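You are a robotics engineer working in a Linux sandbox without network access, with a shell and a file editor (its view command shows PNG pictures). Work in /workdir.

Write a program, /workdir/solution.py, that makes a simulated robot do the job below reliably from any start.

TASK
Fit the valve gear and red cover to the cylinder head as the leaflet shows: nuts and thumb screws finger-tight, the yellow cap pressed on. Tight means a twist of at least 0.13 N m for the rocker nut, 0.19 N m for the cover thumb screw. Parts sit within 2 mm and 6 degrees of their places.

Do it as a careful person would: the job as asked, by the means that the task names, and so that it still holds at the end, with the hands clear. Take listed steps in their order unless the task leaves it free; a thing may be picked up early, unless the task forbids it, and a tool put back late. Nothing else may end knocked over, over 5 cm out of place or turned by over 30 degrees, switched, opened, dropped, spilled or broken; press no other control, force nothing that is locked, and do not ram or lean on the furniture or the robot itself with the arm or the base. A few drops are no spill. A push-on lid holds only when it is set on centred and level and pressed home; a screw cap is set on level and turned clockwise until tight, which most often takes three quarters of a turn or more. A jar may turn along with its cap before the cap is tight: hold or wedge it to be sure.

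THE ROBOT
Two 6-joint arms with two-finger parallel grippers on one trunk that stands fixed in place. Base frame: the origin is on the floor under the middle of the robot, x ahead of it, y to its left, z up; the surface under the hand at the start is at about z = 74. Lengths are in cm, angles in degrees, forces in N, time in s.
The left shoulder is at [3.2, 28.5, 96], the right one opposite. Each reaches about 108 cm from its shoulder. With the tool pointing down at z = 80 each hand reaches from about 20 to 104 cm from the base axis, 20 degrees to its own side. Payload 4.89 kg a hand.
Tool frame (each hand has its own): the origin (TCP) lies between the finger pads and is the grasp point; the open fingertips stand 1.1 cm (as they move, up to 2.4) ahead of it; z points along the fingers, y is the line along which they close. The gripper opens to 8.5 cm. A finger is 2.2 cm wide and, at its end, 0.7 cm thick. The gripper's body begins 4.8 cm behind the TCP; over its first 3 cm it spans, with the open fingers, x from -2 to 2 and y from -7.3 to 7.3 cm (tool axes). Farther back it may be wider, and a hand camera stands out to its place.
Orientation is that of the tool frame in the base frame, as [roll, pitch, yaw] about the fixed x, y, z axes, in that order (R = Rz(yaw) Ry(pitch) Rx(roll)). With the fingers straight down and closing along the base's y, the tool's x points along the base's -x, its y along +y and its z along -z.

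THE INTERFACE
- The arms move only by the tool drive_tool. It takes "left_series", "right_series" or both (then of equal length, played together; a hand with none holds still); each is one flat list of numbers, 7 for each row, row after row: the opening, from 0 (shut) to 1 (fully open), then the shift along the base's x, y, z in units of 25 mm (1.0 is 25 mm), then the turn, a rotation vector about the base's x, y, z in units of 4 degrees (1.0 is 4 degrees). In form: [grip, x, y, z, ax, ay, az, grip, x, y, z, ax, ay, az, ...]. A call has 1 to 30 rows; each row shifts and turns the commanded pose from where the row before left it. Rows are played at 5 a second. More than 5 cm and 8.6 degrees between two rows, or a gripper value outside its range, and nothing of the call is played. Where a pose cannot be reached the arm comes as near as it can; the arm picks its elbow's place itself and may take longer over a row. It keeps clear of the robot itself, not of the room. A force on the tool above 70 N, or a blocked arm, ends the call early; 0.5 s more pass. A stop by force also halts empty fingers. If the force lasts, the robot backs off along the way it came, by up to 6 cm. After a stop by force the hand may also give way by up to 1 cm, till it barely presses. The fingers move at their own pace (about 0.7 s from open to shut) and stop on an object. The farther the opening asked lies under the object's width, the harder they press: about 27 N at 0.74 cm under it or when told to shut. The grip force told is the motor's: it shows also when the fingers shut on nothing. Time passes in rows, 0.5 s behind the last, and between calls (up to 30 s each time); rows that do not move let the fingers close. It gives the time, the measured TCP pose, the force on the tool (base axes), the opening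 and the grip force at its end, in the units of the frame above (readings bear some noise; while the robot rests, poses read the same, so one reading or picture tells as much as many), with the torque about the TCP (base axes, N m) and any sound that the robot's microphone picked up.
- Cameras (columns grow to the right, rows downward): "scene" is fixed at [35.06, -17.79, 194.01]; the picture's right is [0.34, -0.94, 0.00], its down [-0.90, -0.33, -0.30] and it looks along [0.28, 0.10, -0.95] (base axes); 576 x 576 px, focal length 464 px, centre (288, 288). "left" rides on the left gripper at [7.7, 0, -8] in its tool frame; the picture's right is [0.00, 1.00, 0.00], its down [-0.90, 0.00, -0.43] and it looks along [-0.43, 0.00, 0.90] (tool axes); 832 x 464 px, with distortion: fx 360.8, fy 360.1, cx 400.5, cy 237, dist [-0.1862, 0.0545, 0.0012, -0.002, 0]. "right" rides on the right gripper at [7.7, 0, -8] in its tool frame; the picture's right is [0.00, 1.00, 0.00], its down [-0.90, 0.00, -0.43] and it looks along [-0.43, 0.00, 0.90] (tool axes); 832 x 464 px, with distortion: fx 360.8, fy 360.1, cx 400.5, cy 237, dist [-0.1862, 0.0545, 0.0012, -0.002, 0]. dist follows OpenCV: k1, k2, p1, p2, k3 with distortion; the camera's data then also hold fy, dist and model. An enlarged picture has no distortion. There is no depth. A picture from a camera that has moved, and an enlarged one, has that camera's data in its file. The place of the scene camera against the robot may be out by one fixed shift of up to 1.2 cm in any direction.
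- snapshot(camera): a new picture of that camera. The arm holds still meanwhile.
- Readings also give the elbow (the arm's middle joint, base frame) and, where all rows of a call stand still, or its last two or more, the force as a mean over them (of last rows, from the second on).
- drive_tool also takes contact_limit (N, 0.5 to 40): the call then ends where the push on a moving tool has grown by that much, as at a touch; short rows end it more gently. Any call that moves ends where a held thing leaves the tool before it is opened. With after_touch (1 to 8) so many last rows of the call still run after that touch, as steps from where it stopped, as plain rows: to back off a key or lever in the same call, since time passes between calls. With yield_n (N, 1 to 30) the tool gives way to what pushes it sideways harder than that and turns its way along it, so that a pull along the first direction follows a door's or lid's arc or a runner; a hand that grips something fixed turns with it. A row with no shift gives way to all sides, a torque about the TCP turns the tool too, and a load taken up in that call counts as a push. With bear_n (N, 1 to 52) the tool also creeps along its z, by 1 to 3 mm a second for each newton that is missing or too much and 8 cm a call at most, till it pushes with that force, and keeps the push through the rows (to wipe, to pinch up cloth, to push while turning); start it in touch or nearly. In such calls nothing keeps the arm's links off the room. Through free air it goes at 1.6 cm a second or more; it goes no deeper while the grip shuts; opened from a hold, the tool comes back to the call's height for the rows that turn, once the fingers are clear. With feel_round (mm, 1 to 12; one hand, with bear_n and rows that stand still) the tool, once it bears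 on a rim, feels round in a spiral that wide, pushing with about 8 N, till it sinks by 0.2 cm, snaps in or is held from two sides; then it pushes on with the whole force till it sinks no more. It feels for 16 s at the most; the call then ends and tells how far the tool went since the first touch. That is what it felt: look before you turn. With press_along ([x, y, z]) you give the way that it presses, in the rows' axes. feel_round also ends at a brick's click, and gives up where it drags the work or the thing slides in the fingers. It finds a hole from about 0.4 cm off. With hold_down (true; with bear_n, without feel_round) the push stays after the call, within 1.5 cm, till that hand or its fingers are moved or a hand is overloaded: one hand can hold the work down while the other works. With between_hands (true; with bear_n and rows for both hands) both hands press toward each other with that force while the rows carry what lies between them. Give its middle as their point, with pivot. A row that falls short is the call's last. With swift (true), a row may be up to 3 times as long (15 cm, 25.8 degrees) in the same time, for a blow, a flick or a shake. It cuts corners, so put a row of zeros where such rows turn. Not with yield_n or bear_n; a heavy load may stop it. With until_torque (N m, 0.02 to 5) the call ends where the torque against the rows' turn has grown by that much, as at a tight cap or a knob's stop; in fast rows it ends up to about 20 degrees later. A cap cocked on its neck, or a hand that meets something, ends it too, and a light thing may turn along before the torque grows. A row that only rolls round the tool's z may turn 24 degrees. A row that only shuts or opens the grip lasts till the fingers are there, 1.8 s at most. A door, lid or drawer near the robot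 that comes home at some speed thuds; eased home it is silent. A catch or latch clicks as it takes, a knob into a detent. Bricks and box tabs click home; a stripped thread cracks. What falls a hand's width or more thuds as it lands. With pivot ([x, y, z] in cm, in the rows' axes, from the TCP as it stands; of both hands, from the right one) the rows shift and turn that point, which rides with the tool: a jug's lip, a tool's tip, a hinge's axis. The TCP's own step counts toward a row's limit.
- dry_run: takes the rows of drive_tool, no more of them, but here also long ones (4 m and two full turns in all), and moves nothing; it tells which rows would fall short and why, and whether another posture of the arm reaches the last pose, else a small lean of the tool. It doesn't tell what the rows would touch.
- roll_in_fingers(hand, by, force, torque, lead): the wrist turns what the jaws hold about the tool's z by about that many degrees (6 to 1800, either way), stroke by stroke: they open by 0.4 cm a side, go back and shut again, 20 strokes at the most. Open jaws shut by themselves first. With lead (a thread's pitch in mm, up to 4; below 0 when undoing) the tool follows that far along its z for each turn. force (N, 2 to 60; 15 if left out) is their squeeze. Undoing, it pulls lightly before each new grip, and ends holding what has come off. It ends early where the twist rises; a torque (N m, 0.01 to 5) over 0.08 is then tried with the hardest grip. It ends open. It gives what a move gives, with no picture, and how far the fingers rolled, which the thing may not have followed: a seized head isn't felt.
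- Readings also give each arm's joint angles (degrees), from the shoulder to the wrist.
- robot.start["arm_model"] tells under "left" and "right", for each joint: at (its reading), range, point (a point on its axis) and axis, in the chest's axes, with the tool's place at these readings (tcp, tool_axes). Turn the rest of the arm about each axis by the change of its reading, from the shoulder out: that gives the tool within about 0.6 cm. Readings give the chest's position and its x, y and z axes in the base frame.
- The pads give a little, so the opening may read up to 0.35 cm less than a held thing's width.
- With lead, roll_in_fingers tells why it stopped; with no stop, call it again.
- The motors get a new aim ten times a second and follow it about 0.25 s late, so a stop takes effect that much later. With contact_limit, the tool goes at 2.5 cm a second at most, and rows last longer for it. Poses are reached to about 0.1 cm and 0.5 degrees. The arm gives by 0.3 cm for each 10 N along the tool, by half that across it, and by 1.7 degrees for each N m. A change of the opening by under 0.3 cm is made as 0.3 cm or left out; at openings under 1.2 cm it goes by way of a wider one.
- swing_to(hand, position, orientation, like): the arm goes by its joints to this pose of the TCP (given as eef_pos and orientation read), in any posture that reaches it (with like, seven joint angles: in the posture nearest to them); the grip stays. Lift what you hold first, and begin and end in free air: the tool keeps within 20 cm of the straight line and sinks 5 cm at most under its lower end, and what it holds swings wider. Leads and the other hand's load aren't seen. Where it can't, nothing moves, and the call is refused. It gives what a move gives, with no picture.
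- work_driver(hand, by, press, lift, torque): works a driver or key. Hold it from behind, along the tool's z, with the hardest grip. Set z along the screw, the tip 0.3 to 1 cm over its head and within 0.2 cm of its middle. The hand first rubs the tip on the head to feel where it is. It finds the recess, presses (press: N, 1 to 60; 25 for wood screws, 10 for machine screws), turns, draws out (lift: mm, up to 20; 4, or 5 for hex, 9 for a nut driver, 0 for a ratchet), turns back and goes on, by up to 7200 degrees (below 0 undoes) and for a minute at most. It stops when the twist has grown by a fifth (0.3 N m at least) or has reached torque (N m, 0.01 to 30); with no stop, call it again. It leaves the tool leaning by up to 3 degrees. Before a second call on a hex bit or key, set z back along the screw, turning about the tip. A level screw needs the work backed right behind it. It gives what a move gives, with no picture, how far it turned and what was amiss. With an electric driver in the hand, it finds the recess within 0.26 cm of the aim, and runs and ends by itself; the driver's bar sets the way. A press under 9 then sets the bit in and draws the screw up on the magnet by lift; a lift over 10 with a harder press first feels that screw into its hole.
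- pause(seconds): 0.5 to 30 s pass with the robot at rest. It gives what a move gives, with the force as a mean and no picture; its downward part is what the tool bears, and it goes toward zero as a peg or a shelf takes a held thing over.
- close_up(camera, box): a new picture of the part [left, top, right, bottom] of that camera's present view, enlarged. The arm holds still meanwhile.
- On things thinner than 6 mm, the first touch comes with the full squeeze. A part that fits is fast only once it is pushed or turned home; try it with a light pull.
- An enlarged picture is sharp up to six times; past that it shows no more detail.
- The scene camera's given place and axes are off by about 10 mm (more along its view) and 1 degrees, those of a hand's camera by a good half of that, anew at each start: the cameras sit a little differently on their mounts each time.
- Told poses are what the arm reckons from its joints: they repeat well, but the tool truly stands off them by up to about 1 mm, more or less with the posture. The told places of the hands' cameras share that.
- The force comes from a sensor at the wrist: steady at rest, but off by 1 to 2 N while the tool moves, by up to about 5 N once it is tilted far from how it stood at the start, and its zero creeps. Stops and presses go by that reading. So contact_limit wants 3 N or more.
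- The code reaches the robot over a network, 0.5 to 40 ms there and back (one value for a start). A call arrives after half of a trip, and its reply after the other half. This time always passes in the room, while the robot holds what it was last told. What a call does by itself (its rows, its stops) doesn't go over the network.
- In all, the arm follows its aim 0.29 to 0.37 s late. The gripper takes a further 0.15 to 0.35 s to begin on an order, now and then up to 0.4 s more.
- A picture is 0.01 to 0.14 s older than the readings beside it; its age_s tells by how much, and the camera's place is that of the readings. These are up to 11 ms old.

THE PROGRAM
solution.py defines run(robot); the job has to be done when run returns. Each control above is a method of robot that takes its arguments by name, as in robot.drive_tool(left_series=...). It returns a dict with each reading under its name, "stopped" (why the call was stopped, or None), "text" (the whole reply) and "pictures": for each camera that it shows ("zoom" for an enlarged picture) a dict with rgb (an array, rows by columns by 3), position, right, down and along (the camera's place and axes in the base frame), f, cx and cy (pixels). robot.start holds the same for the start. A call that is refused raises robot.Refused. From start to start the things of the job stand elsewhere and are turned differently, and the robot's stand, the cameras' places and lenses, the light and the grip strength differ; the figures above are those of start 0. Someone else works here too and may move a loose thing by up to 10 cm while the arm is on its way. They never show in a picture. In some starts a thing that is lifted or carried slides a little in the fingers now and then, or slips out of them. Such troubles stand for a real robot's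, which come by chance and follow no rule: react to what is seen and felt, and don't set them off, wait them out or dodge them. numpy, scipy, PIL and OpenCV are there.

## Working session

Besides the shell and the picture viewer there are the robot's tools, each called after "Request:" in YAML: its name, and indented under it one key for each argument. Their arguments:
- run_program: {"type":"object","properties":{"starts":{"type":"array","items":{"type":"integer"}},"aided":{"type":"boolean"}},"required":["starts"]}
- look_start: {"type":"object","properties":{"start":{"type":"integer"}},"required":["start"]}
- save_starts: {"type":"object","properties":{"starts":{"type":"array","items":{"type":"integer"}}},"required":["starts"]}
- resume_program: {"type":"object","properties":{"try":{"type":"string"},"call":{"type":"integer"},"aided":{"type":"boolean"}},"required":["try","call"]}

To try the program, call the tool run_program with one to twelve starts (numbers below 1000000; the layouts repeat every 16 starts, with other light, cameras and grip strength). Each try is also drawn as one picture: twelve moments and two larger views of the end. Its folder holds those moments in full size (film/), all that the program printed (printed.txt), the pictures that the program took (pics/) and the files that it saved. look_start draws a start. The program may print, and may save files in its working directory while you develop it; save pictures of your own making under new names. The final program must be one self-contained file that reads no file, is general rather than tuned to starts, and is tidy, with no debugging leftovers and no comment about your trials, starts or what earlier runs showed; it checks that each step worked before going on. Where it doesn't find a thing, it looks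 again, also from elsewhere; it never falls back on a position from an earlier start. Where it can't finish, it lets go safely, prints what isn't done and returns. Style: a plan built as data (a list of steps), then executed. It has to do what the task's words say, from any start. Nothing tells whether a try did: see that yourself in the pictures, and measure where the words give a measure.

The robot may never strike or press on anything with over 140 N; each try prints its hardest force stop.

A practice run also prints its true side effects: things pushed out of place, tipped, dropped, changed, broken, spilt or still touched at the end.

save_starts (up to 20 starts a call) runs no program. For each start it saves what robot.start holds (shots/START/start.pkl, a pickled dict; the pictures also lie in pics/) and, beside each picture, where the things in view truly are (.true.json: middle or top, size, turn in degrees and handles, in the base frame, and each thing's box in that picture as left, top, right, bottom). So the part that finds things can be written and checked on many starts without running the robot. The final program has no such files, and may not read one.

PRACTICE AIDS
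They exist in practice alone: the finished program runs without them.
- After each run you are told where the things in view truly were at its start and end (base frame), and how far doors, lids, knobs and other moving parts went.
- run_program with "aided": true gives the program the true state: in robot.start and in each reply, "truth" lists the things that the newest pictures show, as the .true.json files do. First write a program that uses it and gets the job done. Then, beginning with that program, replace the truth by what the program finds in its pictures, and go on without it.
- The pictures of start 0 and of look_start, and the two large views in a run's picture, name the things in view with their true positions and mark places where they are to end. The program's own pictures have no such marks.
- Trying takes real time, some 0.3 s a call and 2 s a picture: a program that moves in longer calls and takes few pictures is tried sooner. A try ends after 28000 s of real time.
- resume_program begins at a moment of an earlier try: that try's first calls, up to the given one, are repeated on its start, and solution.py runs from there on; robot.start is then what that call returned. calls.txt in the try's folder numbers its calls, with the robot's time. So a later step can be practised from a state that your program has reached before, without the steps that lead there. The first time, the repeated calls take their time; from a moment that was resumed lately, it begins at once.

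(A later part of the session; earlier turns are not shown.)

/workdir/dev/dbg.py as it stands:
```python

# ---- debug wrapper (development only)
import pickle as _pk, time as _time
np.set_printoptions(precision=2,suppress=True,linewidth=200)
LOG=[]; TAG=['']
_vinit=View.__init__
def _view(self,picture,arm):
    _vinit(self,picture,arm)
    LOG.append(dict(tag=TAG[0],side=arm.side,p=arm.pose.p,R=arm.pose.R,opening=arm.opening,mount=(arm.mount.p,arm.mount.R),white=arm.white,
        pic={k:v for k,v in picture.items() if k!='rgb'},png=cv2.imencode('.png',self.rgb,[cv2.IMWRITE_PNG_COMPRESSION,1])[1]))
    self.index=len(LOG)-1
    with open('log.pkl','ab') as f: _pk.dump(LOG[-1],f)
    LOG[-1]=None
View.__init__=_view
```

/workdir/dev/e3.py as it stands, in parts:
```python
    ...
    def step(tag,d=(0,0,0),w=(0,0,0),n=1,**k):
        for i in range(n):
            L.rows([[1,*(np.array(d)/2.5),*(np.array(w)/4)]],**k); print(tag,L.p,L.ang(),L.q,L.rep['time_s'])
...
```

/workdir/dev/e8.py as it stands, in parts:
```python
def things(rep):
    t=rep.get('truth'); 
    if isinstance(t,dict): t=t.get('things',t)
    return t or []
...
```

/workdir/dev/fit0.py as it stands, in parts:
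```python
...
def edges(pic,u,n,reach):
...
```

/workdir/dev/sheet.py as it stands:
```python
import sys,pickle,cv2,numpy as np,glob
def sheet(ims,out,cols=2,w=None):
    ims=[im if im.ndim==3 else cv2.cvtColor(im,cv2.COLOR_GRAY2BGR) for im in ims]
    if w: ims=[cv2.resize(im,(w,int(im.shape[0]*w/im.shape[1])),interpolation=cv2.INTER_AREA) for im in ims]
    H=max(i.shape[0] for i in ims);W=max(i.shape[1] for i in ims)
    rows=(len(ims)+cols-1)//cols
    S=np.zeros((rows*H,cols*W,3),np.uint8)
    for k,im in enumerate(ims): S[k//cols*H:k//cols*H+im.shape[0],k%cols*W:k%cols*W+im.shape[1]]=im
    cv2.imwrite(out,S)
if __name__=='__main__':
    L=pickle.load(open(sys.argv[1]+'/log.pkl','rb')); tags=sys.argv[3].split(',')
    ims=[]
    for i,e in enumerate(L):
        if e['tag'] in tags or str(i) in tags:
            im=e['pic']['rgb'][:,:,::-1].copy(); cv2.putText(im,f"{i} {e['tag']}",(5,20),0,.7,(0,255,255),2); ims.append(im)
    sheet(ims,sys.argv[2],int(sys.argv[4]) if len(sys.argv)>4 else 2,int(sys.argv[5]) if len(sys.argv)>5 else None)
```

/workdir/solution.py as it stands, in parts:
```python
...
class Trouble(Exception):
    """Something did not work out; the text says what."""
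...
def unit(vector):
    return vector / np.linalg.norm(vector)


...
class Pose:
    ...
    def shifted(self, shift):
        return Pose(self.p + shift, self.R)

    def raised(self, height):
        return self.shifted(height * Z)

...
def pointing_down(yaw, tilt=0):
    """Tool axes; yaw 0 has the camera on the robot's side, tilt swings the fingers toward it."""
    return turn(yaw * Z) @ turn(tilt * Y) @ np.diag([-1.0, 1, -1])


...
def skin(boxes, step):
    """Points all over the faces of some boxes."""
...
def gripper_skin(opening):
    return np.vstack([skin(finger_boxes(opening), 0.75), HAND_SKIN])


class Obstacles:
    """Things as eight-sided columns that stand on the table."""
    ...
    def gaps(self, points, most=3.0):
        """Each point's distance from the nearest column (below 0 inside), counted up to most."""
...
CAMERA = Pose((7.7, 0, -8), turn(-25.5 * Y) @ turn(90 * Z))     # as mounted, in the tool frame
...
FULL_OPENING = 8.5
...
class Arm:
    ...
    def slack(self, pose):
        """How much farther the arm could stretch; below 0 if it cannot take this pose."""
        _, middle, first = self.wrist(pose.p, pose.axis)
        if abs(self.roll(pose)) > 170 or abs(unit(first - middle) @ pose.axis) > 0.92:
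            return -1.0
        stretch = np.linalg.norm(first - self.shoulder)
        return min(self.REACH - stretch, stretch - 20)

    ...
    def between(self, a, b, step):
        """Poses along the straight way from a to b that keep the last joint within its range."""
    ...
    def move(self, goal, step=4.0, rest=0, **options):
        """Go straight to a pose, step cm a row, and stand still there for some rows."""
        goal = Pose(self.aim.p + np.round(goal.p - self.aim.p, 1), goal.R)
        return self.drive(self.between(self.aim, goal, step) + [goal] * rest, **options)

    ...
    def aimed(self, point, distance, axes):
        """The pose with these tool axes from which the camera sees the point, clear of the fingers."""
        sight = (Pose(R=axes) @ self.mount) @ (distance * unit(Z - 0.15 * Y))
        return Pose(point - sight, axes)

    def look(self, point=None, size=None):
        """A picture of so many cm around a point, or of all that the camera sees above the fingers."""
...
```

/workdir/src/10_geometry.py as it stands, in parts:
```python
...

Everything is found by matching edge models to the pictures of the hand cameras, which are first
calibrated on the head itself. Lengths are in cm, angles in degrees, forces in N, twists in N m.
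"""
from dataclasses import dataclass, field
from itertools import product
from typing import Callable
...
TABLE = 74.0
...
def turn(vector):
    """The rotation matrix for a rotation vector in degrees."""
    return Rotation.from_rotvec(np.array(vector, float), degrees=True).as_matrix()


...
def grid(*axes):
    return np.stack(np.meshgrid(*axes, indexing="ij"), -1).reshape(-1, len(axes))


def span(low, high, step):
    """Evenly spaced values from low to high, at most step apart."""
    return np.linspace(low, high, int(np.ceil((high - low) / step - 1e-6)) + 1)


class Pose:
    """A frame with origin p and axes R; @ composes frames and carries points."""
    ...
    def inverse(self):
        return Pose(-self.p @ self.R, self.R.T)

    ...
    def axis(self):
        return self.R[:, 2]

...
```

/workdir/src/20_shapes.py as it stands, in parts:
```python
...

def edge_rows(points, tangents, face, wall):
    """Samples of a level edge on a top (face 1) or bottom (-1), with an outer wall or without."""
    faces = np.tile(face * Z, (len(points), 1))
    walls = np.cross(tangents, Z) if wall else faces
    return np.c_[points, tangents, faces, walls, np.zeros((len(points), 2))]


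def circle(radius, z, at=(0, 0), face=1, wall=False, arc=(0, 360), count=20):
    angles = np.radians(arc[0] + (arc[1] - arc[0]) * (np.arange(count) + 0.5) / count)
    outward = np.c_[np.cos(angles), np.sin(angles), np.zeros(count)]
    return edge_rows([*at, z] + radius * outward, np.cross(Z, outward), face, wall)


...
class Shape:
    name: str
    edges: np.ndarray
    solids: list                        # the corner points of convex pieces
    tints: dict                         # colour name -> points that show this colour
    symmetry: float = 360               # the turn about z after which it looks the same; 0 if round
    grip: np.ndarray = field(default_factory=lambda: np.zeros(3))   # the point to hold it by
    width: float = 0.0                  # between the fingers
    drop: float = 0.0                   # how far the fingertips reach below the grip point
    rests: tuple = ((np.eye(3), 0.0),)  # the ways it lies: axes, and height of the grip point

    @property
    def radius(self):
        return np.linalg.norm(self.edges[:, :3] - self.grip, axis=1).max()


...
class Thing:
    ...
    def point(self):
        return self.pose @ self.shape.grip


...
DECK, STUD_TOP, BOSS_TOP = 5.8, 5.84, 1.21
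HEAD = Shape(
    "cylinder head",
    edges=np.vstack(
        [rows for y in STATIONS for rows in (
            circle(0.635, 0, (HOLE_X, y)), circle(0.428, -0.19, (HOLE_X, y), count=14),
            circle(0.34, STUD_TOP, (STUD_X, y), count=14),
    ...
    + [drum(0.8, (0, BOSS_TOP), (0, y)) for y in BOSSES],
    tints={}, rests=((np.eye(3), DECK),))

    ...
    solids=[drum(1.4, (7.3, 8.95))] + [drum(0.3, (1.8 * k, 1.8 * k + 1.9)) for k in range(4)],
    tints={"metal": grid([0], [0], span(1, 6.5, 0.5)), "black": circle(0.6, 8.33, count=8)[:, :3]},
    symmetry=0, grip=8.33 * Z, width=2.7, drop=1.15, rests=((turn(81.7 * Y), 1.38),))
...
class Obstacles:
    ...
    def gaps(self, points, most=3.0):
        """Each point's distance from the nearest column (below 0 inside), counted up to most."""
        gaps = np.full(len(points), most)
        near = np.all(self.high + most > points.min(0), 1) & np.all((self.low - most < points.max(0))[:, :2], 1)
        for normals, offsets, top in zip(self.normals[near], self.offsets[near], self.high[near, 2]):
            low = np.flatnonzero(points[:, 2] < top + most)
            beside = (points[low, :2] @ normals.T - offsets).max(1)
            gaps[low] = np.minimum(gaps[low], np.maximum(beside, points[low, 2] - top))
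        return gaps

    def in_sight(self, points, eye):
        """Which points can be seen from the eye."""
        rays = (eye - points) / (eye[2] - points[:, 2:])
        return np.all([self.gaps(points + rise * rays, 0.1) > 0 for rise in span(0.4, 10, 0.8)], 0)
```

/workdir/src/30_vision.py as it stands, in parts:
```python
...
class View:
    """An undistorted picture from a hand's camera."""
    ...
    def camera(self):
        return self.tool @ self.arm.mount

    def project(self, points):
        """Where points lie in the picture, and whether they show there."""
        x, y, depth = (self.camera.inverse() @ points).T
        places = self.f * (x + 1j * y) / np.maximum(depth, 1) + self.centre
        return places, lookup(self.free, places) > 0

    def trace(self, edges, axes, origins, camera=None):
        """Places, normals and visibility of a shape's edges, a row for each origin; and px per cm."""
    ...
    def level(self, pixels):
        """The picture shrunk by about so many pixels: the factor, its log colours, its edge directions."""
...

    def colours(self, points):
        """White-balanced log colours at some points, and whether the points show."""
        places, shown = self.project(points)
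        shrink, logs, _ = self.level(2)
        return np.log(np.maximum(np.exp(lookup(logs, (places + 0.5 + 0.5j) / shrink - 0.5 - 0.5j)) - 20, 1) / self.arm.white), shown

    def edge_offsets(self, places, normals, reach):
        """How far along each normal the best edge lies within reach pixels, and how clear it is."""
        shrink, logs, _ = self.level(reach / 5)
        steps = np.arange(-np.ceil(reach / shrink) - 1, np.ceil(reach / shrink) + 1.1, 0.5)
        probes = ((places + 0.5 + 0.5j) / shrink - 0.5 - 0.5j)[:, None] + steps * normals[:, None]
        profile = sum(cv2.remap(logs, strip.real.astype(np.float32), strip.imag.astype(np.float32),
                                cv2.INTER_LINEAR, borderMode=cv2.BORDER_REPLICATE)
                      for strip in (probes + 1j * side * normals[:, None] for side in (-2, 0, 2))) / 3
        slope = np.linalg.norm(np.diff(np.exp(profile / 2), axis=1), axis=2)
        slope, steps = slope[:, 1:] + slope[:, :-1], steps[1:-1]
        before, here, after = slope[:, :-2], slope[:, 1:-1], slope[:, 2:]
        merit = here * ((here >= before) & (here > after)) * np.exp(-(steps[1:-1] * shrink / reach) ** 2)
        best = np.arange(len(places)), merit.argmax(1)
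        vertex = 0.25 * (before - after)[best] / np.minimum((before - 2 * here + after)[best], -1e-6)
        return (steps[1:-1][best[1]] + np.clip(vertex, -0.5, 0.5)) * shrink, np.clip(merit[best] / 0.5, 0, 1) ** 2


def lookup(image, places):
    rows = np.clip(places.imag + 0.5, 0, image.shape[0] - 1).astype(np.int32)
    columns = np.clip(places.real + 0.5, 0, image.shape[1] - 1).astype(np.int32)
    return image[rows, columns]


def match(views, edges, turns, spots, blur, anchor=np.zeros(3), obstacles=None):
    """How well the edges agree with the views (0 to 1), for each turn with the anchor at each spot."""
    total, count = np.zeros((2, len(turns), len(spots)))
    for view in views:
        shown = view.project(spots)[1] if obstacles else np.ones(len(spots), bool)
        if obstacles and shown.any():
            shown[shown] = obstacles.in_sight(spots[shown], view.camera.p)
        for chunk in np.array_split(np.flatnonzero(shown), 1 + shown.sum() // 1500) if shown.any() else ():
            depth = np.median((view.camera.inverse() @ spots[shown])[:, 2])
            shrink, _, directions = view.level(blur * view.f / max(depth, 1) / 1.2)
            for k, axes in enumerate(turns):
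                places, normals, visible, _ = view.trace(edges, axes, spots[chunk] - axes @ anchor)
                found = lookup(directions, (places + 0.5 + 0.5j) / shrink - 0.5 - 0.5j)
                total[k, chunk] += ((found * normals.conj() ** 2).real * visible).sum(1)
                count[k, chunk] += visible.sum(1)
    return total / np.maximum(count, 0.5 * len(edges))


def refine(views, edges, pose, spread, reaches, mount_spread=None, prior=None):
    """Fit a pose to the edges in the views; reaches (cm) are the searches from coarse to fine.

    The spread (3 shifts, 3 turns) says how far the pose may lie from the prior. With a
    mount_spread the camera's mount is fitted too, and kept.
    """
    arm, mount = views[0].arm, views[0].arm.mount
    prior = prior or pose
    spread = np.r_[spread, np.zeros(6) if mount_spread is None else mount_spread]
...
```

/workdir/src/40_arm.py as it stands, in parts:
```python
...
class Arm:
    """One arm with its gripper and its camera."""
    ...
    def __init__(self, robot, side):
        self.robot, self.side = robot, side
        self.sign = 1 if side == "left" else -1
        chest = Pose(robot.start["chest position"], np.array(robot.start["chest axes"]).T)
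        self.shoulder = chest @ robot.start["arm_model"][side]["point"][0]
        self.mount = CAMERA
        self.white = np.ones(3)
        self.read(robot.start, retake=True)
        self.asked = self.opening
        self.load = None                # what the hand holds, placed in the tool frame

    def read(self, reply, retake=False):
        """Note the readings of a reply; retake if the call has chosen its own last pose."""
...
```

```bash
cd /workdir; cat > dev/off.py <<'E'
import sys,glob,pickle,json,time,types
sys.path.insert(0,'/workdir/dev')
exec(''.join(open(f).read() for f in sorted(glob.glob('/workdir/src/[0-9]*.py'))))
from sheet import sheet
np.set_printoptions(precision=2,suppress=True,linewidth=200)
class Fake:
    def __init__(s,n): s.start=pickle.load(open(f'/workdir/shots/{n}/start.pkl','rb'))
def start_views(n):
    r=Fake(n); out=[]
    for side in('left','right'):
        A=Arm(r,side); p=dict(r.start['pictures'][side])
        K=np.array([[p['f'],0,p['cx']],[0,p['fy'],p['cy']],[0,0,1]]); K2=np.array([[400,0,416],[0,400,280],[0,0,1.]])
        p['rgb']=cv2.undistort(p['rgb'],K,np.array(p['dist']),None,K2); p.update(f=400,cx=416,cy=280); out.append(View(p,A))
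    return out
def records(run):
    with open(f'/workdir/runs/{run}/log.pkl','rb') as f:
        while True:
            try: yield pickle.load(f)
            except EOFError: return
def run_views(run,tags=None,idx=None):
    r=Fake(0); arms={s:Arm(r,s) for s in('left','right')}; out=[]
    for i,e in enumerate(records(run)):
        if (tags is None or any(e['tag'].startswith(t) for t in tags)) and (idx is None or i in idx):
            A=arms[e['side']]; A.pose=Pose(e['p'],e['R']); A.opening=e['opening']; A.mount=Pose(*e['mount']); A.white=e['white']
            v=View(dict(e['pic'],rgb=cv2.imdecode(e['png'],1)),A); v.tag=e['tag']; v.index=i; out.append(v)
    return out
def truth(n):
    seen={}
    for k in (n%16,n%16+16):
      for c in('scene','left','right'):
        for t in json.load(open(f'/workdir/shots/{k}/pics/000_{c}.true.json'))['things']: seen[(t['name'],tuple(t['centre']))]=t
    return list(seen.values())
def show(view,things=(),k=1,mask=False,label=None):
    im=cv2.resize(view.rgb[:,:,::-1],None,fx=k,fy=k,interpolation=cv2.INTER_CUBIC)
    if mask: im[cv2.resize(view.free,im.shape[1::-1])==0,0]=200
    for t in things:
        u,n,v,_=view.trace(t.shape.edges,t.pose.R,t.pose.p[None])
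        for q in u[v]: cv2.circle(im,(int(((q.real+.5)*k-.5)*16),int(((q.imag+.5)*k-.5)*16)),14,(0,255,0),-1,cv2.LINE_AA,4)
    cv2.putText(im,label or f"{getattr(view,'index','')} {getattr(view,'tag','')}",(5,22),0,.8,(0,255,255),2)
    return im
E
cat >> src/30_vision.py <<'E'
def thinned(edges, count):
    return edges[np.unique(np.linspace(0, len(edges) - 1, count).astype(int))]


def yaws_for(shape, step, limit=180):
    """Turns about the vertical that move no edge of the shape by much more than step."""
    limit = min(limit, (shape.symmetry or 360) / 2)
    return span(-limit, limit, min(15, np.degrees(1.3 * step / shape.radius)))


def search(views, shape, spots, step, most, obstacles=None, yaw_limit=180):
    """The best few poses of a shape that rests over one of the spots (x, y) of a grid."""
    found = []
    for rest, height in shape.rests:
        upright = not shape.symmetry and rest[2, 2] > 0.99
        turns = [turn(yaw * Z) @ rest for yaw in ([0] if upright else yaws_for(shape, step, yaw_limit))]
        points = np.c_[spots, np.full(len(spots), TABLE + height)]
        scores = match(views, thinned(shape.edges, 90), turns, points, 0.6 * step, shape.grip, obstacles)
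        best = scores.max(0)
        for _ in range(most):
            index = best.argmax()
            axes = turns[scores[:, index].argmax()]
            found.append(Thing(shape, Pose(points[index] - axes @ shape.grip, axes), best[index]))
            best[np.linalg.norm(spots - spots[index], axis=1) < 3.5 * step] = -1
    return sorted(found, key=lambda thing: -thing.score)


def agreement(views, edges, pose, blur=0.05):
    return match(views, edges, [pose.R], pose.p[None], blur)[0, 0]


E
cat > dev/o1.py <<'E'
from off import *
ims=[]
for n in map(int,sys.argv[1:]):
    V=start_views(n); t0=time.time(); out=[]
    for v in V:
        c=search([v],HEAD,grid(span(48,90,.6),span(-25,25,.6)),.6,4,yaw_limit=40)
        for t in c:
            t.s0=t.score; t.pose=refine([v],HEAD.edges,t.pose,[1,1,.7,0,0,3],[.7,.5,.3,.3]); t.score=agreement([v],HEAD.edges,t.pose,.15)
        c.sort(key=lambda t:-t.score); out.append(f"{c[0].pose.p} {c[0].pose.yaw:.0f} "+' '.join(f"{t.s0:.2f}/{t.score:.2f}" for t in c[:3])); ims.append(show(v,c[:1],mask=True,label=str(n)))
    print(n,' | '.join(out),round(time.time()-t0,1))
sheet(ims[:4],'/workdir/view/a.png',2)
E
python3 dev/o1.py 0 1 2 3 4 5 6 7 8 9 10 11 12 13 14 15
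```

```text
0 [66.47 -7.93 80.57] 0 0.26/0.52 0.31/0.21 0.23/0.13 | [71.61  1.03 80.68] 24 0.28/0.17 0.28/0.13 0.31/0.12 2.9
1 [61.65 -8.65 80.07] -0 0.35/0.57 0.29/0.37 0.29/0.12 | [61.2  -7.87 80.41] -1 0.36/0.55 0.33/0.14 0.29/0.13 2.5
2 [67.09  1.9  79.13] 0 0.30/0.50 0.31/0.16 0.28/0.09 | [65.95  2.54 80.04] -2 0.30/0.36 0.26/0.20 0.24/0.14 2.7
3 [57.73 -3.77 79.26] -0 0.40/0.58 0.29/0.20 0.32/0.15 | [56.27 -2.76 80.25] -0 0.28/0.57 0.24/0.35 0.25/0.06 2.5
4 [61.69  6.91 78.97] -1 0.37/0.59 0.31/0.47 0.28/0.30 | [61.62  6.8  79.82] -0 0.28/0.52 0.30/0.46 0.28/0.21 2.7
5 [57.11 -8.27 79.1 ] 0 0.36/0.57 0.28/0.43 0.32/0.37 | [56.08 -7.5  79.27] 0 0.33/0.54 0.30/0.42 0.31/0.38 2.4
6 [63.3  -8.01 79.57] 0 0.33/0.55 0.31/0.38 0.30/0.37 | [62.07 -8.52 79.32] 0 0.31/0.54 0.28/0.38 0.28/0.11 2.7
7 [56.85 -8.11 79.92] 0 0.43/0.60 0.30/0.46 0.29/0.15 | [57.3  -8.23 79.22] -0 0.29/0.55 0.26/0.41 0.26/0.23 2.5
8 [66.67 -2.78 79.34] -0 0.37/0.58 0.31/0.37 0.32/0.29 | [66.86 -3.25 79.97] -0 0.33/0.55 0.36/0.48 0.32/0.29 3.1
9 [67.22  2.09 79.97] -0 0.31/0.54 0.24/0.17 0.25/0.12 | [67.27  2.11 79.41] -0 0.39/0.60 0.30/0.23 0.28/0.14 2.7
10 [81.05 24.62 80.69] -6 0.28/0.21 0.29/0.10 0.27/0.10 | [72.17 -6.56 79.52] 1 0.31/0.26 0.27/0.20 0.27/0.10 2.3
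11 [72.28 -3.08 80.21] 0 0.31/0.56 0.29/0.18 0.27/0.15 | [79.82  7.57 82.16] -3 0.29/0.15 0.31/0.13 0.28/0.10 2.3
12 [72.34 -3.01 79.3 ] 0 0.34/0.48 0.25/0.36 0.25/0.18 | [74.56 20.29 80.47] 2 0.29/0.16 0.30/0.15 0.28/0.12 3.1
13 [67.01 -7.71 78.69] 0 0.34/0.57 0.24/0.35 0.25/0.34 | [66.97 -7.85 80.05] -1 0.30/0.49 0.26/0.10 0.27/0.07 2.9
14 [61.77 -3.42 80.49] 1 0.34/0.59 0.31/0.36 0.32/0.26 | [63.17 -3.82 78.73] -0 0.39/0.57 0.25/0.36 0.26/0.08 2.4
15 [ 62.3  -12.51  78.12] -1 0.35/0.52 0.25/0.35 0.25/0.14 | [ 61.73 -12.63  80.01] 0 0.33/0.63 0.28/0.45 0.28/0.19 2.7
```

View /workdir/view/a.png

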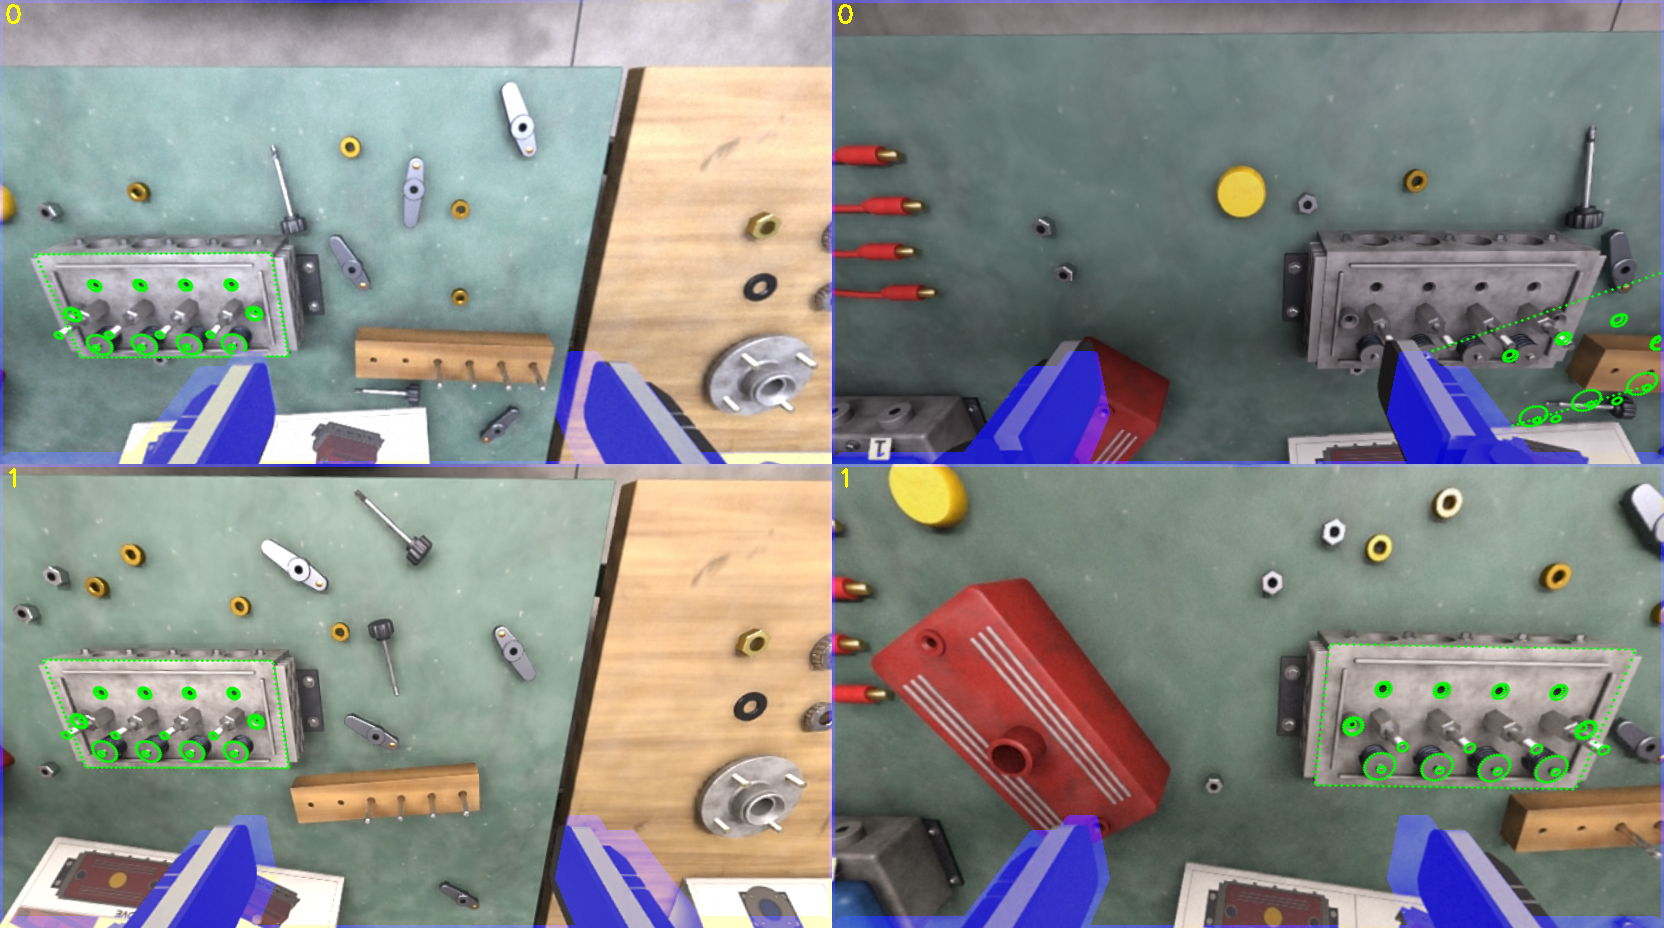

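```bash
cd /workdir; cat > dev/o2.py <<'E'
from off import *
ims=[]
for n in range(32):
  for v in start_views(n):
    pts=grid(span(42,85,.5),span(-40,40,.5),[74]); c,s=v.colours(pts); c=c[s]
    ab=c[:,[0,2]]-c[:,1:2]
    H,e0,e1=np.histogram2d(ab[:,0],ab[:,1],bins=[np.arange(-1,1,.02)]*2); H=cv2.GaussianBlur(H,(0,0),1.5); i,j=np.unravel_index(H.argmax(),H.shape)
    m=np.array([e0[i],e1[j]])+.01; near=np.linalg.norm(ab-m,axis=1)<.15
    cand=search([v],HEAD,grid(span(52,78,.6),span(-15,10,.6)),.6,5,yaw_limit=3)
    for t in cand: t.pose=refine([v],HEAD.edges,t.pose,[1,1,.7,0,0,3],[.7,.5,.3,.3]); t.score=agreement([v],HEAD.edges,t.pose,.15)
    t=max(cand,key=lambda t:t.score)
    d,s=v.colours(t.pose@grid((-4.2,-5.9,-1.9),span(-9,9,1),[0])); g=np.median(d[s][:,[0,2]]-d[s][:,1:2],0) if t.score>.45 else m*np.nan
    if n%3==0: print(n,'mat',m,'frac %.2f'%near.mean(),'sd',ab[near].std(0),'lum %.2f'%np.median(c[near,1]),'grey-mat',g-m, 'deck lum %.2f'%np.median(d[s][:,1]) if s.any() else '')
    if n in(2,5,9,13,19,27) and v.arm.side=='left':
        L=np.log(cv2.GaussianBlur(v.rgb.astype(np.float32),(0,0),1)+5); A=L[...,0]-L[...,1]-m[0]; B=L[...,2]-L[...,1]-m[1]
        ims+= [v.rgb[:,:,::-1],np.clip(np.dstack([128+B*300,128+0*A,128+A*300]),0,255).astype(np.uint8)]
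sheet(ims,'/workdir/view/a.png',4,480)
E
python3 dev/o2.py
```

```text
0 mat [-0.17 -0.01] frac 0.69 sd [0.03 0.02] lum 5.19 grey-mat [nan nan] deck lum 5.23
0 mat [-0.13 -0.03] frac 0.69 sd [0.03 0.02] lum 4.76 grey-mat [0.18 0.06] deck lum 4.95
3 mat [-0.09 -0.15] frac 0.63 sd [0.03 0.02] lum 4.80 grey-mat [0.18 0.08] deck lum 5.11
3 mat [-0.11 -0.13] frac 0.56 sd [0.03 0.02] lum 4.78 grey-mat [0.18 0.08] deck lum 5.22
6 mat [-0.11 -0.09] frac 0.68 sd [0.03 0.02] lum 5.03 grey-mat [0.17 0.07] deck lum 5.18
6 mat [-0.11 -0.07] frac 0.64 sd [0.04 0.02] lum 5.04 grey-mat [0.16 0.05] deck lum 5.41
9 mat [-0.15 -0.05] frac 0.63 sd [0.03 0.02] lum 5.00 grey-mat [0.17 0.05] deck lum 5.16
9 mat [-0.11 -0.11] frac 0.60 sd [0.03 0.02] lum 5.00 grey-mat [0.18 0.07] deck lum 5.30
12 mat [-0.09 -0.07] frac 0.69 sd [0.03 0.02] lum 5.16 grey-mat [0.17 0.05] deck lum 5.18
12 mat [-0.05 -0.11] frac 0.63 sd [0.04 0.02] lum 5.16 grey-mat [0.17 0.06] deck lum 5.24
15 mat [-0.13 -0.07] frac 0.64 sd [0.03 0.02] lum 4.97 grey-mat [0.17 0.07] deck lum 5.23
15 mat [-0.17 -0.05] frac 0.55 sd [0.03 0.02] lum 4.84 grey-mat [0.18 0.06] deck lum 5.29
18 mat [-0.13 -0.03] frac 0.68 sd [0.03 0.02] lum 5.01 grey-mat [0.17 0.05] deck lum 5.20
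18 mat [-0.17 -0.03] frac 0.64 sd [0.03 0.02] lum 4.97 grey-mat [0.18 0.05] deck lum 5.27
21 mat [-0.09 -0.13] frac 0.70 sd [0.03 0.02] lum 4.86 grey-mat [0.18 0.06] deck lum 5.18
21 mat [-0.11 -0.15] frac 0.71 sd [0.03 0.02] lum 4.87 grey-mat [0.18 0.08] deck lum 5.25
24 mat [-0.11 -0.09] frac 0.66 sd [0.03 0.02] lum 5.05 grey-mat [0.18 0.06] deck lum 5.14
24 mat [-0.11 -0.09] frac 0.70 sd [0.03 0.02] lum 5.05 grey-mat [0.18 0.06] deck lum 5.20
27 mat [-0.15 -0.05] frac 0.62 sd [0.03 0.02] lum 5.05 grey-mat [0.18 0.05] deck lum 5.18
27 mat [-0.11 -0.05] frac 0.70 sd [0.03 0.02] lum 5.10 grey-mat [0.16 0.05] deck lum 5.30
30 mat [-0.07 -0.13] frac 0.69 sd [0.03 0.02] lum 4.97 grey-mat [nan nan] deck lum 5.17
30 mat [-0.09 -0.13] frac 0.71 sd [0.03 0.02] lum 4.95 grey-mat [0.17 0.07] deck lum 5.26
```

View /workdir/view/a.png

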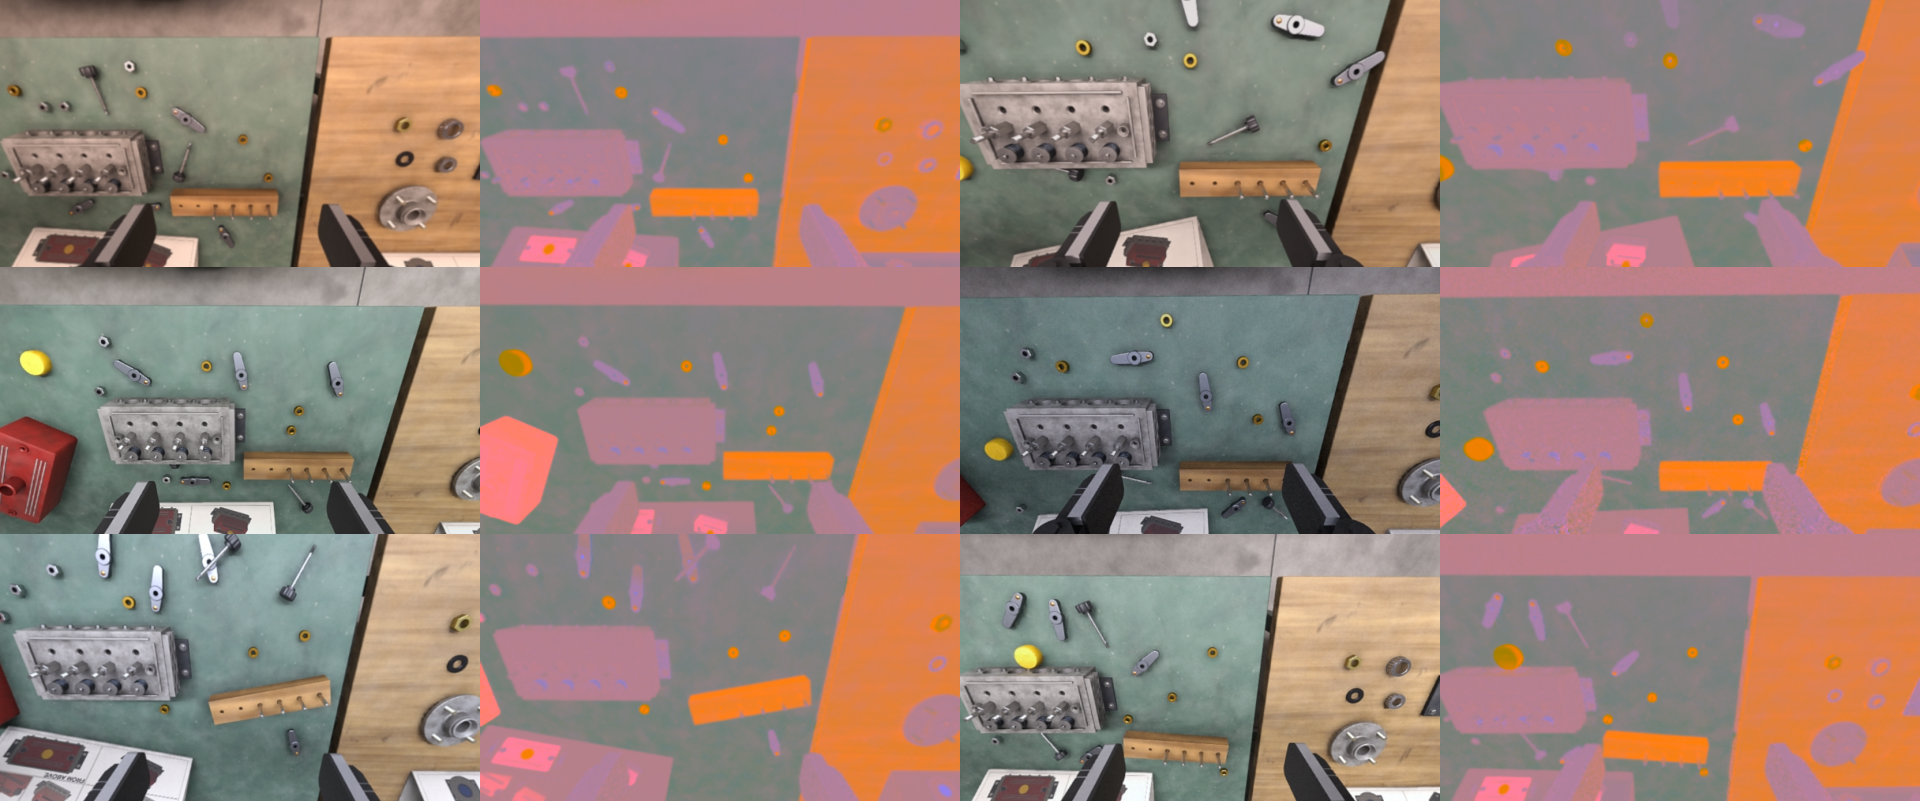

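```bash
cd /workdir; python3 - <<'E'
import re
s=open('src/30_vision.py').read()
a=s.index('    def colours(self'); b=s.index('    def edge_offsets')
s=s[:a]+'''    def chroma(self):
        """Red and blue against green, as logarithms."""
        logs = np.log(cv2.GaussianBlur(self.rgb.astype(np.float32), (0, 0), max(1, self.f / 800)) + 5)
        return logs[..., ::2] - logs[..., 1:2]

    def commonest_chroma(self):
        counts, *bins = np.histogram2d(*self.chroma()[self.free > 0].T, bins=[np.arange(-0.6, 0.6, 0.01)] * 2)
        peak = np.unravel_index(cv2.GaussianBlur(counts, (0, 0), 3).argmax(), counts.shape)
        return np.array([axis[index] + 0.005 for axis, index in zip(bins, peak)])

    @cached_property
    def tints(self):
        """Each pixel's tint, judged against the colour of the mat; 0 where it is hidden."""
        red, blue = (self.chroma() - self.arm.mat).transpose(2, 0, 1)
        tints = np.select([(red > 0.6) & (blue > -0.3), blue < -0.22, red + 0.5 * blue > 0.1], [RED, WARM, GREY], MAT)
        return (tints * self.free).astype(np.uint8)

'''+s[b:]
a=s.index('def match('); b=s.index('def refine(')
s=s[:a]+'''def match(views, shape, turns, spots, blur, obstacles=None):
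    """How well a shape agrees with the views, for each turn with its grip point at each spot.

    Gives the agreement of the edges and that of the worst matched tint, both from 0 to 1.
    """
    sums = np.zeros((2, 1 + len(shape.tints), len(turns), len(spots)))
    for view in views:
        shown = np.ones(len(spots), bool)
        if obstacles:
            shown = view.project(spots)[1]
            shown[shown] = obstacles.in_sight(spots[shown], view.camera.p)
        if not shown.any():
            continue
        depth = np.median((view.camera.inverse() @ spots[shown])[:, 2])
        shrink, _, directions = view.level(blur * view.f / max(depth, 1) / 1.2)
        for chunk, (k, axes) in product(np.array_split(np.flatnonzero(shown), 1 + shown.sum() // 1500), enumerate(turns)):
            origins = spots[chunk] - axes @ shape.grip
            places, normals, visible, _ = view.trace(shape.edges, axes, origins)
            found = lookup(directions, (places + 0.5 + 0.5j) / shrink - 0.5 - 0.5j)
            sums[:, 0, k, chunk] += ((found * normals.conj() ** 2).real * visible).sum(1), visible.sum(1)
            for row, (tint, probes) in enumerate(shape.tints.items(), 1):
                seen = lookup(view.tints, view.project(origins[:, None] + probes @ axes.T)[0])
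                sums[:, row, k, chunk] += (seen == tint).sum(1), (seen > 0).sum(1)
    return sums[0, 0] / np.maximum(sums[1, 0], 0.4 * len(shape.edges)), (sums[0, 1:] / np.maximum(sums[1, 1:], 1)).min(0)


'''+s[b:s.index('def thinned')]+'''def sketch(shape, count):
    """The shape with at most so many edge samples."""
    return replace(shape, edges=shape.edges[np.unique(np.linspace(0, len(shape.edges) - 1, count).astype(int))])


def yaw_step(shape, step):
    """The turn that moves the shape's ends by about one step."""
    return min(15, np.degrees(1.3 * step / shape.radius))


def best_poses(views, shape, turns, spots, step, most, obstacles=None):
    """The best few matches among the turns and spots, well apart from each other."""
    edges, tints = match(views, sketch(shape, 120), turns, spots, 0.6 * step, obstacles)
    scores = edges * (0.3 + 0.7 * tints)
    best, found = scores.max(0), []
    for _ in range(most):
        index = best.argmax()
        axes = turns[scores[:, index].argmax()]
        found.append(Thing(shape, Pose(spots[index] - axes @ shape.grip, axes), best[index]))
        best[np.linalg.norm(spots - spots[index], axis=1) < 3.5 * step] = -1
    return found


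def search(views, shape, places, step, most, obstacles=None, yaw_limit=180):
    """The best few matches for a shape that rests on the table at one of the places (x, y)."""
    found = []
    for rest, height in shape.rests:
        limit = min(yaw_limit, shape.symmetry / 2 if rest[2, 2] > 0.99 else 180)
        turns = [turn(yaw * Z) @ rest for yaw in span(-limit, limit, yaw_step(shape, step))]
        spots = np.c_[places, np.full(len(places), TABLE + height)]
        found += best_poses(views, shape, turns, spots, step, most, obstacles)
    return sorted(found, key=lambda thing: -thing.score)


def home_in(views, thing, step, finest, width=3):
    """Better a match on ever finer level grids around it."""
    while step >= finest:
        turns = [turn(k * yaw_step(thing.shape, step) * Z) @ thing.pose.R for k in range(-2, 3)]
        if not thing.shape.symmetry and abs(thing.pose.axis[2]) > 0.99:
            turns = [thing.pose.R]
        offsets = step * np.arange(-width, width + 1)
        thing = best_poses(views, thing.shape, turns, thing.point + grid(offsets, offsets, [0]), step, 1)[0]
        step, width = step / 2, 3
    return thing


def judge(views, thing, blur=0.05):
    """How well a thing's edges and tints agree with the views."""
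    return [part[0, 0] for part in match(views, thing.shape, [thing.pose.R], thing.point[None], blur)]


'''
s=s.replace('''        x, y, depth = (self.camera.inverse() @ points).T
        places = self.f''','''        x, y, depth = np.moveaxis(self.camera.inverse() @ points, -1, 0)
        places = self.f''')
open('src/30_vision.py','w').write(s)
s=open('src/10_geometry.py').read()
s=s.replace("from dataclasses import dataclass, field\n","from dataclasses import dataclass, field, replace\nfrom functools import cached_property\n")
open('src/10_geometry.py','w').write(s)
s=open('src/20_shapes.py').read()
s=s.replace('tints={}, rests=((np.eye(3), DECK),))','tints={GREY: grid((-6, -3, 0, 3, 6), span(-11.5, 11.5, 3), [0])}, rests=((np.eye(3), DECK),))')
s=s.replace(', "black": circle(0.6, 8.33, count=8)[:, :3]','').replace('"metal": grid([0], [0], span(1, 6.5, 0.5))','"metal": np.vstack([grid([0], [0], span(1, 6.5, 0.5)), circle(0.6, 8.33, count=8)[:, :3]])')
for k,v in (('paper','GREY'),('metal','GREY'),('mat','MAT'),('wood','WARM'),('brass','WARM'),('red','RED')): s=s.replace(f'"{k}":',v+':')
s=s.replace('colour name -> points that show this colour','tint -> points that show it')
s=s.replace('def edge_rows','MAT, GREY, WARM, RED = 1, 2, 3, 4       # tints; warm are brass, wood and yellow\n\n\ndef edge_rows')
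s=s.replace('''        gaps = np.full(len(points), most)
''','''        gaps = np.full(len(points), most)
        if not len(points):
            return gaps
''')
open('src/20_shapes.py','w').write(s)
s=open('src/40_arm.py').read()
s=s.replace("self.white = np.ones(3)","self.mat = None                 # the mat's colour in this camera")
open('src/40_arm.py','w').write(s)
s=open('dev/dbg.py').read().replace('white=arm.white','mat=arm.mat'); open('dev/dbg.py','w').write(s)
s=open('dev/off.py').read().replace("A.white=e['white']","A.mat=e['mat']").replace("out.append(View(p,A))","out.append(View(p,A)); A.mat=out[-1].commonest_chroma()"); open('dev/off.py','w').write(s)
E
cat > dev/o1.py <<'E'
from off import *
ims=[]
for n in map(int,sys.argv[1:]):
    V=start_views(n); t0=time.time(); out=[]
    for v in V:
        c=search([v],HEAD,grid(span(48,90,.6),span(-25,25,.6)),.6,8,yaw_limit=40)
        c=[home_in([v],t,.3,.15,5) for t in c]
        for t in c:
            t.s0=t.score; t.pose=refine([v],HEAD.edges,t.pose,[1,1,.7,0,0,3],[.4,.3,.2]); t.score=judge([v],t,.15)[0]
        c.sort(key=lambda t:-t.score); out.append(f"{v.arm.mat} {c[0].pose.p} {c[0].pose.yaw:.0f} "+' '.join(f"{t.s0:.2f}/{t.score:.2f}" for t in [c[0]]+[t for t in c if np.linalg.norm(t.point-c[0].point)>.7][:2])); ims.append(show(v,c[:1],mask=True,label=str(n)))
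    print(n,' | '.join(out),round(time.time()-t0,1))
E
python3 dev/o1.py 0 1 2 4 8 10 11 12 15 26 27 28
```

```text
0 [-0.17 -0.  ] [66.47 -7.94 80.57] 0 0.48/0.53 0.32/0.30 0.31/0.30 | [-0.13 -0.02] [66.43 -8.23 79.04] 0 0.43/0.49 0.16/0.16 0.17/0.15 5.1
1 [-0.11 -0.08] [61.66 -8.66 80.05] -0 0.55/0.57 0.32/0.37 0.36/0.35 | [-0.11 -0.08] [61.2  -7.85 80.39] -1 0.43/0.55 0.29/0.39 0.27/0.32 5.8
2 [-0.01 -0.14] [67.11  1.82 79.09] 0 0.51/0.49 0.35/0.35 0.31/0.22 | [-0.02 -0.13] [66.26  2.72 79.84] -0 0.51/0.55 0.33/0.38 0.23/0.24 5.5
4 [-0.14 -0.02] [61.68  6.93 78.99] -1 0.56/0.59 0.45/0.47 0.46/0.42 | [-0.16 -0.06] [61.66  6.9  79.72] -0 0.55/0.52 0.41/0.45 0.33/0.37 4.7
8 [-0.13 -0.07] [66.66 -2.77 79.35] 0 0.63/0.58 0.48/0.38 0.35/0.37 | [-0.13 -0.09] [66.87 -3.22 79.94] -0 0.55/0.55 0.46/0.48 0.38/0.38 5.2
10 [ 0.12 -0.05] [72.46 -8.05 80.19] 0 0.12/0.39 0.12/0.33 0.09/0.28 | [-0.1  -0.08] [72.23 -7.99 79.48] 1 0.56/0.61 0.33/0.37 0.27/0.26 5.3
11 [ 0.1  -0.02] [72.27 -3.08 80.21] 0 0.17/0.56 0.09/0.22 0.09/0.20 | [-0.08 -0.03] [71.72  4.84 79.51] -6 0.25/0.20 0.25/0.19 0.23/0.19 5.0
12 [-0.09 -0.07] [72.33 -3.   79.31] 0 0.46/0.48 0.38/0.36 0.37/0.29 | [-0.05 -0.1 ] [72.04 -3.41 79.36] -0 0.54/0.55 0.25/0.33 0.19/0.18 5.4
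15 [-0.13 -0.06] [ 62.05 -12.14  78.88] -0 0.40/0.44 0.26/0.35 0.21/0.35 | [-0.17 -0.05] [ 61.72 -12.66  80.04] 0 0.60/0.62 0.47/0.44 0.32/0.35 5.5
26 [-0.15 -0.  ] [71.08 -8.88 79.36] -0 0.70/0.63 0.47/0.40 0.35/0.38 | [-0.11 -0.1 ] [72.18 -7.55 80.58] -1 0.40/0.49 0.29/0.33 0.14/0.19 5.3
27 [-0.14 -0.05] [72.31 -3.19 79.88] 0 0.54/0.53 0.41/0.39 0.41/0.33 | [-0.12 -0.06] [72.63 -3.61 78.88] -1 0.46/0.55 0.35/0.43 0.30/0.38 5.8
28 [-0.14 -0.03] [72.8  -3.44 78.95] 0 0.49/0.54 0.30/0.33 0.29/0.32 | [-0.15 -0.03] [72.04 -2.89 79.57] -0 0.53/0.56 0.26/0.35 0.31/0.33 5.0
```

```bash
cd /workdir; python3 - <<'E'
s=open('src/30_vision.py').read()
a=s.index('    def commonest_chroma'); b=s.index('    @cached_property')
s=s[:a]+'''    def mat_chroma(self):
        """The commonest colour on the bench in front of the robot."""
        places, shown = self.project(grid(span(45, 80, 0.5), span(-35, 35, 0.5), [TABLE]))
        counts, *bins = np.histogram2d(*lookup(self.chroma(), places[shown]).T, bins=[np.arange(-0.6, 0.6, 0.01)] * 2)
        peak = np.unravel_index(cv2.GaussianBlur(counts, (0, 0), 3).argmax(), counts.shape)
        return np.array([axis[index] + 0.005 for axis, index in zip(bins, peak)])

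'''+s[b:]
open('src/30_vision.py','w').write(s)
s=open('dev/off.py').read().replace('commonest_chroma','mat_chroma'); open('dev/off.py','w').write(s)
E
cat > src/60_robot.py <<'E'
# ---------------------------------------------------------------- moving about and looking round

OVERVIEWS = ((54, 24, -25), (54, 5, 0), (44, 14, 0), (64, 14, -10))          # x, y and yaw, for the left arm
CALIBRATION_VIEWS = ((0, 0, 34), (35, 0, 28), (80, -15, 26), (125, 0, 24), (60, 20, 30), (0, -25, 26), (0, 0, 21),
                     (-45, 20, 24), (-90, 0, 36), (-135, -10, 26), (-175, 0, 22))   # yaw, tilt and distance


class Scout:
    """Moves the arms about the bench, clear of all that is known, and finds things."""

    def __init__(self, robot):
        self.robot = robot
        self.arms = [Arm(robot, "left"), Arm(robot, "right")]
        self.bench = Bench()

    # ---- travel

    def route(self, arm, goal, margin=1.5):
        """The lowest way up, across and down to the goal that keeps the hand and its load clear."""
        obstacles = self.bench.obstacles()
        points = gripper_skin(max(arm.opening, arm.asked))
        if arm.load:
            points = np.vstack([points] + [arm.load.pose @ skin([np.c_[solid.min(0), solid.max(0)]], 1.0)
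                                           for solid in arm.load.shape.solids])

        def clear(a, b):
            for pose in arm.between(a, b, 2.0):
                body = arm.body(pose, points)
                if arm.slack(pose) < 0 or body[:, 2].min() < TABLE + margin or obstacles.gaps(body).min() < margin:
                    return False
            return True

        def climb(pose, height):
            """Straight up as far as the arm reaches, and the rest of the way toward the shoulder."""
            top = pose
            while top.p[2] < height - 0.05 and arm.slack(top.raised(min(1, height - top.p[2]))) >= 0:
                top = top.raised(min(1, height - top.p[2]))
            inner = top.raised(height - top.p[2])
            for _ in range(20):
                if arm.slack(inner) < 0:
                    inner = inner.shifted(unit((arm.shoulder - inner.p) * (1, 1, 0)))
            return top, inner

        for extra in span(0, 30, 2):
            height = max(arm.aim.p[2], goal.p[2]) + extra
            stops = [*climb(arm.aim, height), *climb(goal, height)[::-1]]
            if all(clear(a, b) for a, b in zip(stops, stops[1:])):
                return stops
        raise Trouble(f"the {arm.side} arm finds no clear way")

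    def travel(self, arm, goal):
        """Take a hand to a pose in free air. The other arm makes room first."""
        for other in self.arms:
            if other is not arm and np.linalg.norm(other.pose.p - self.parking(other).p) > 2:
                self.follow(other, self.parking(other))
        self.follow(arm, goal)

    def follow(self, arm, goal):
        for stop in self.route(arm, goal) + [goal]:
            if np.linalg.norm(stop.p - arm.aim.p) > 0.1 or not np.allclose(stop.R, arm.aim.R, atol=0.002):
                if not arm.move(stop, step=3.0 if arm.load else 4.5, rest=1):
                    raise Trouble(f"the {arm.side} arm was stopped: {arm.stopped}")

    @staticmethod
    def parking(arm):
        return Pose((42, 56 * arm.sign, 110), pointing_down(0))

    def can_stand(self, arm, pose, margin=2.5):
        body = arm.body(pose, gripper_skin(FULL_OPENING))
        return arm.slack(pose) > 0.5 and self.bench.obstacles().gaps(body).min() > margin

    # ---- finding the head, and calibrating on it

    def find_head(self):
        for (x, y, yaw), arm in product(OVERVIEWS, self.arms):
            self.travel(arm, Pose((x, y * arm.sign, 114), pointing_down(yaw * arm.sign)))
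            view = arm.look()
            arm.mat = view.mat_chroma()
            guesses = search([view], HEAD, grid(span(45, 92, 0.6), span(-30, 30, 0.6)), 0.6, 8, yaw_limit=45)
            head = max((home_in([view], guess, 0.3, 0.15, 5) for guess in guesses), key=lambda thing: thing.score)
            head.pose = refine([view], HEAD.edges, head.pose, (1, 1, 0.7, 0, 0, 3), (0.4, 0.3, 0.2))
            if judge([view], head, 0.15)[0] > 0.45:
                self.bench.head = head
                self.bench.things.append(head)
                return
        raise Trouble("the cylinder head was not found")

    def calibrate(self, arm):
        """Find how the camera sits on the hand, from views of the head from all sides."""
        head, views = self.bench.head, []
        for _ in range(2):
            arm.mount = CAMERA
            for yaw, tilt, distance in CALIBRATION_VIEWS:
                pose = arm.aimed(head.point + Z, distance, pointing_down(yaw * arm.sign, tilt))
                if not self.can_stand(arm, pose):
                    continue
                self.travel(arm, pose)
                views.append(arm.look(head.point + Z, 17))
                if arm.mat is None:
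                    arm.mat = arm.look().mat_chroma()
                if len(views) == 1:
                    head.pose = home_in(views, head, 0.3, 0.15, 8).pose
                head.pose = refine(views, HEAD.edges, head.pose, (1, 1, 1, 0, 0, 2), (0.7, 0.45, 0.3, 0.15), (0.5,) * 6)
            head.pose = refine(views, HEAD.edges, head.pose, (1, 1, 1, 0, 0, 2), (0.1, 0.06, 0.04, 0.04), (0.5,) * 6)
            print(arm.side, arm.mount.p - CAMERA.p, head.pose.p, round(head.pose.yaw, 2), np.array([judge([view], head)[0] for view in views]))
            if len(views) >= 6 and np.median([judge([view], head)[0] for view in views]) > 0.4:
                return
            views = []
        raise Trouble(f"the {arm.side} camera could not be calibrated")


E
cat > src/50_bench.py <<'E'
class Bench:
    def __init__(self):
        self.things = []
        self.head = None

    def obstacles(self, *without):
        return Obstacles([thing for thing in self.things if thing not in without])


E
cat > dev/e9.py <<'E'
def run(robot):
    S=Scout(robot); TAG[0]='over'; S.find_head()
    for A in S.arms:
        TAG[0]='cal'; S.calibrate(A); TAG[0]='survey'
        for x,y,tilt in ((46,12,15),(46,38,15),(68,38,15),(68,12,15),(88,12,8),(88,38,8)):
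            P=A.aimed(np.array([x,y*A.sign,TABLE]),40,pointing_down(0,tilt)); P=P.raised(max(0,104-P.p[2]))
            while A.slack(P)<1: P=A.aimed(np.array([x,y*A.sign,TABLE]),43,pointing_down(0,tilt)); P=P.raised(max(0,104-P.p[2])); tilt-=4
            S.travel(A,P); A.look()
    _pk.dump((S.bench.head.pose.p,S.bench.head.pose.R),open('head.pkl','wb'))
E
cat src/[0-9]*.py dev/dbg.py dev/e9.py > solution.py
```

```text
(no output)
```

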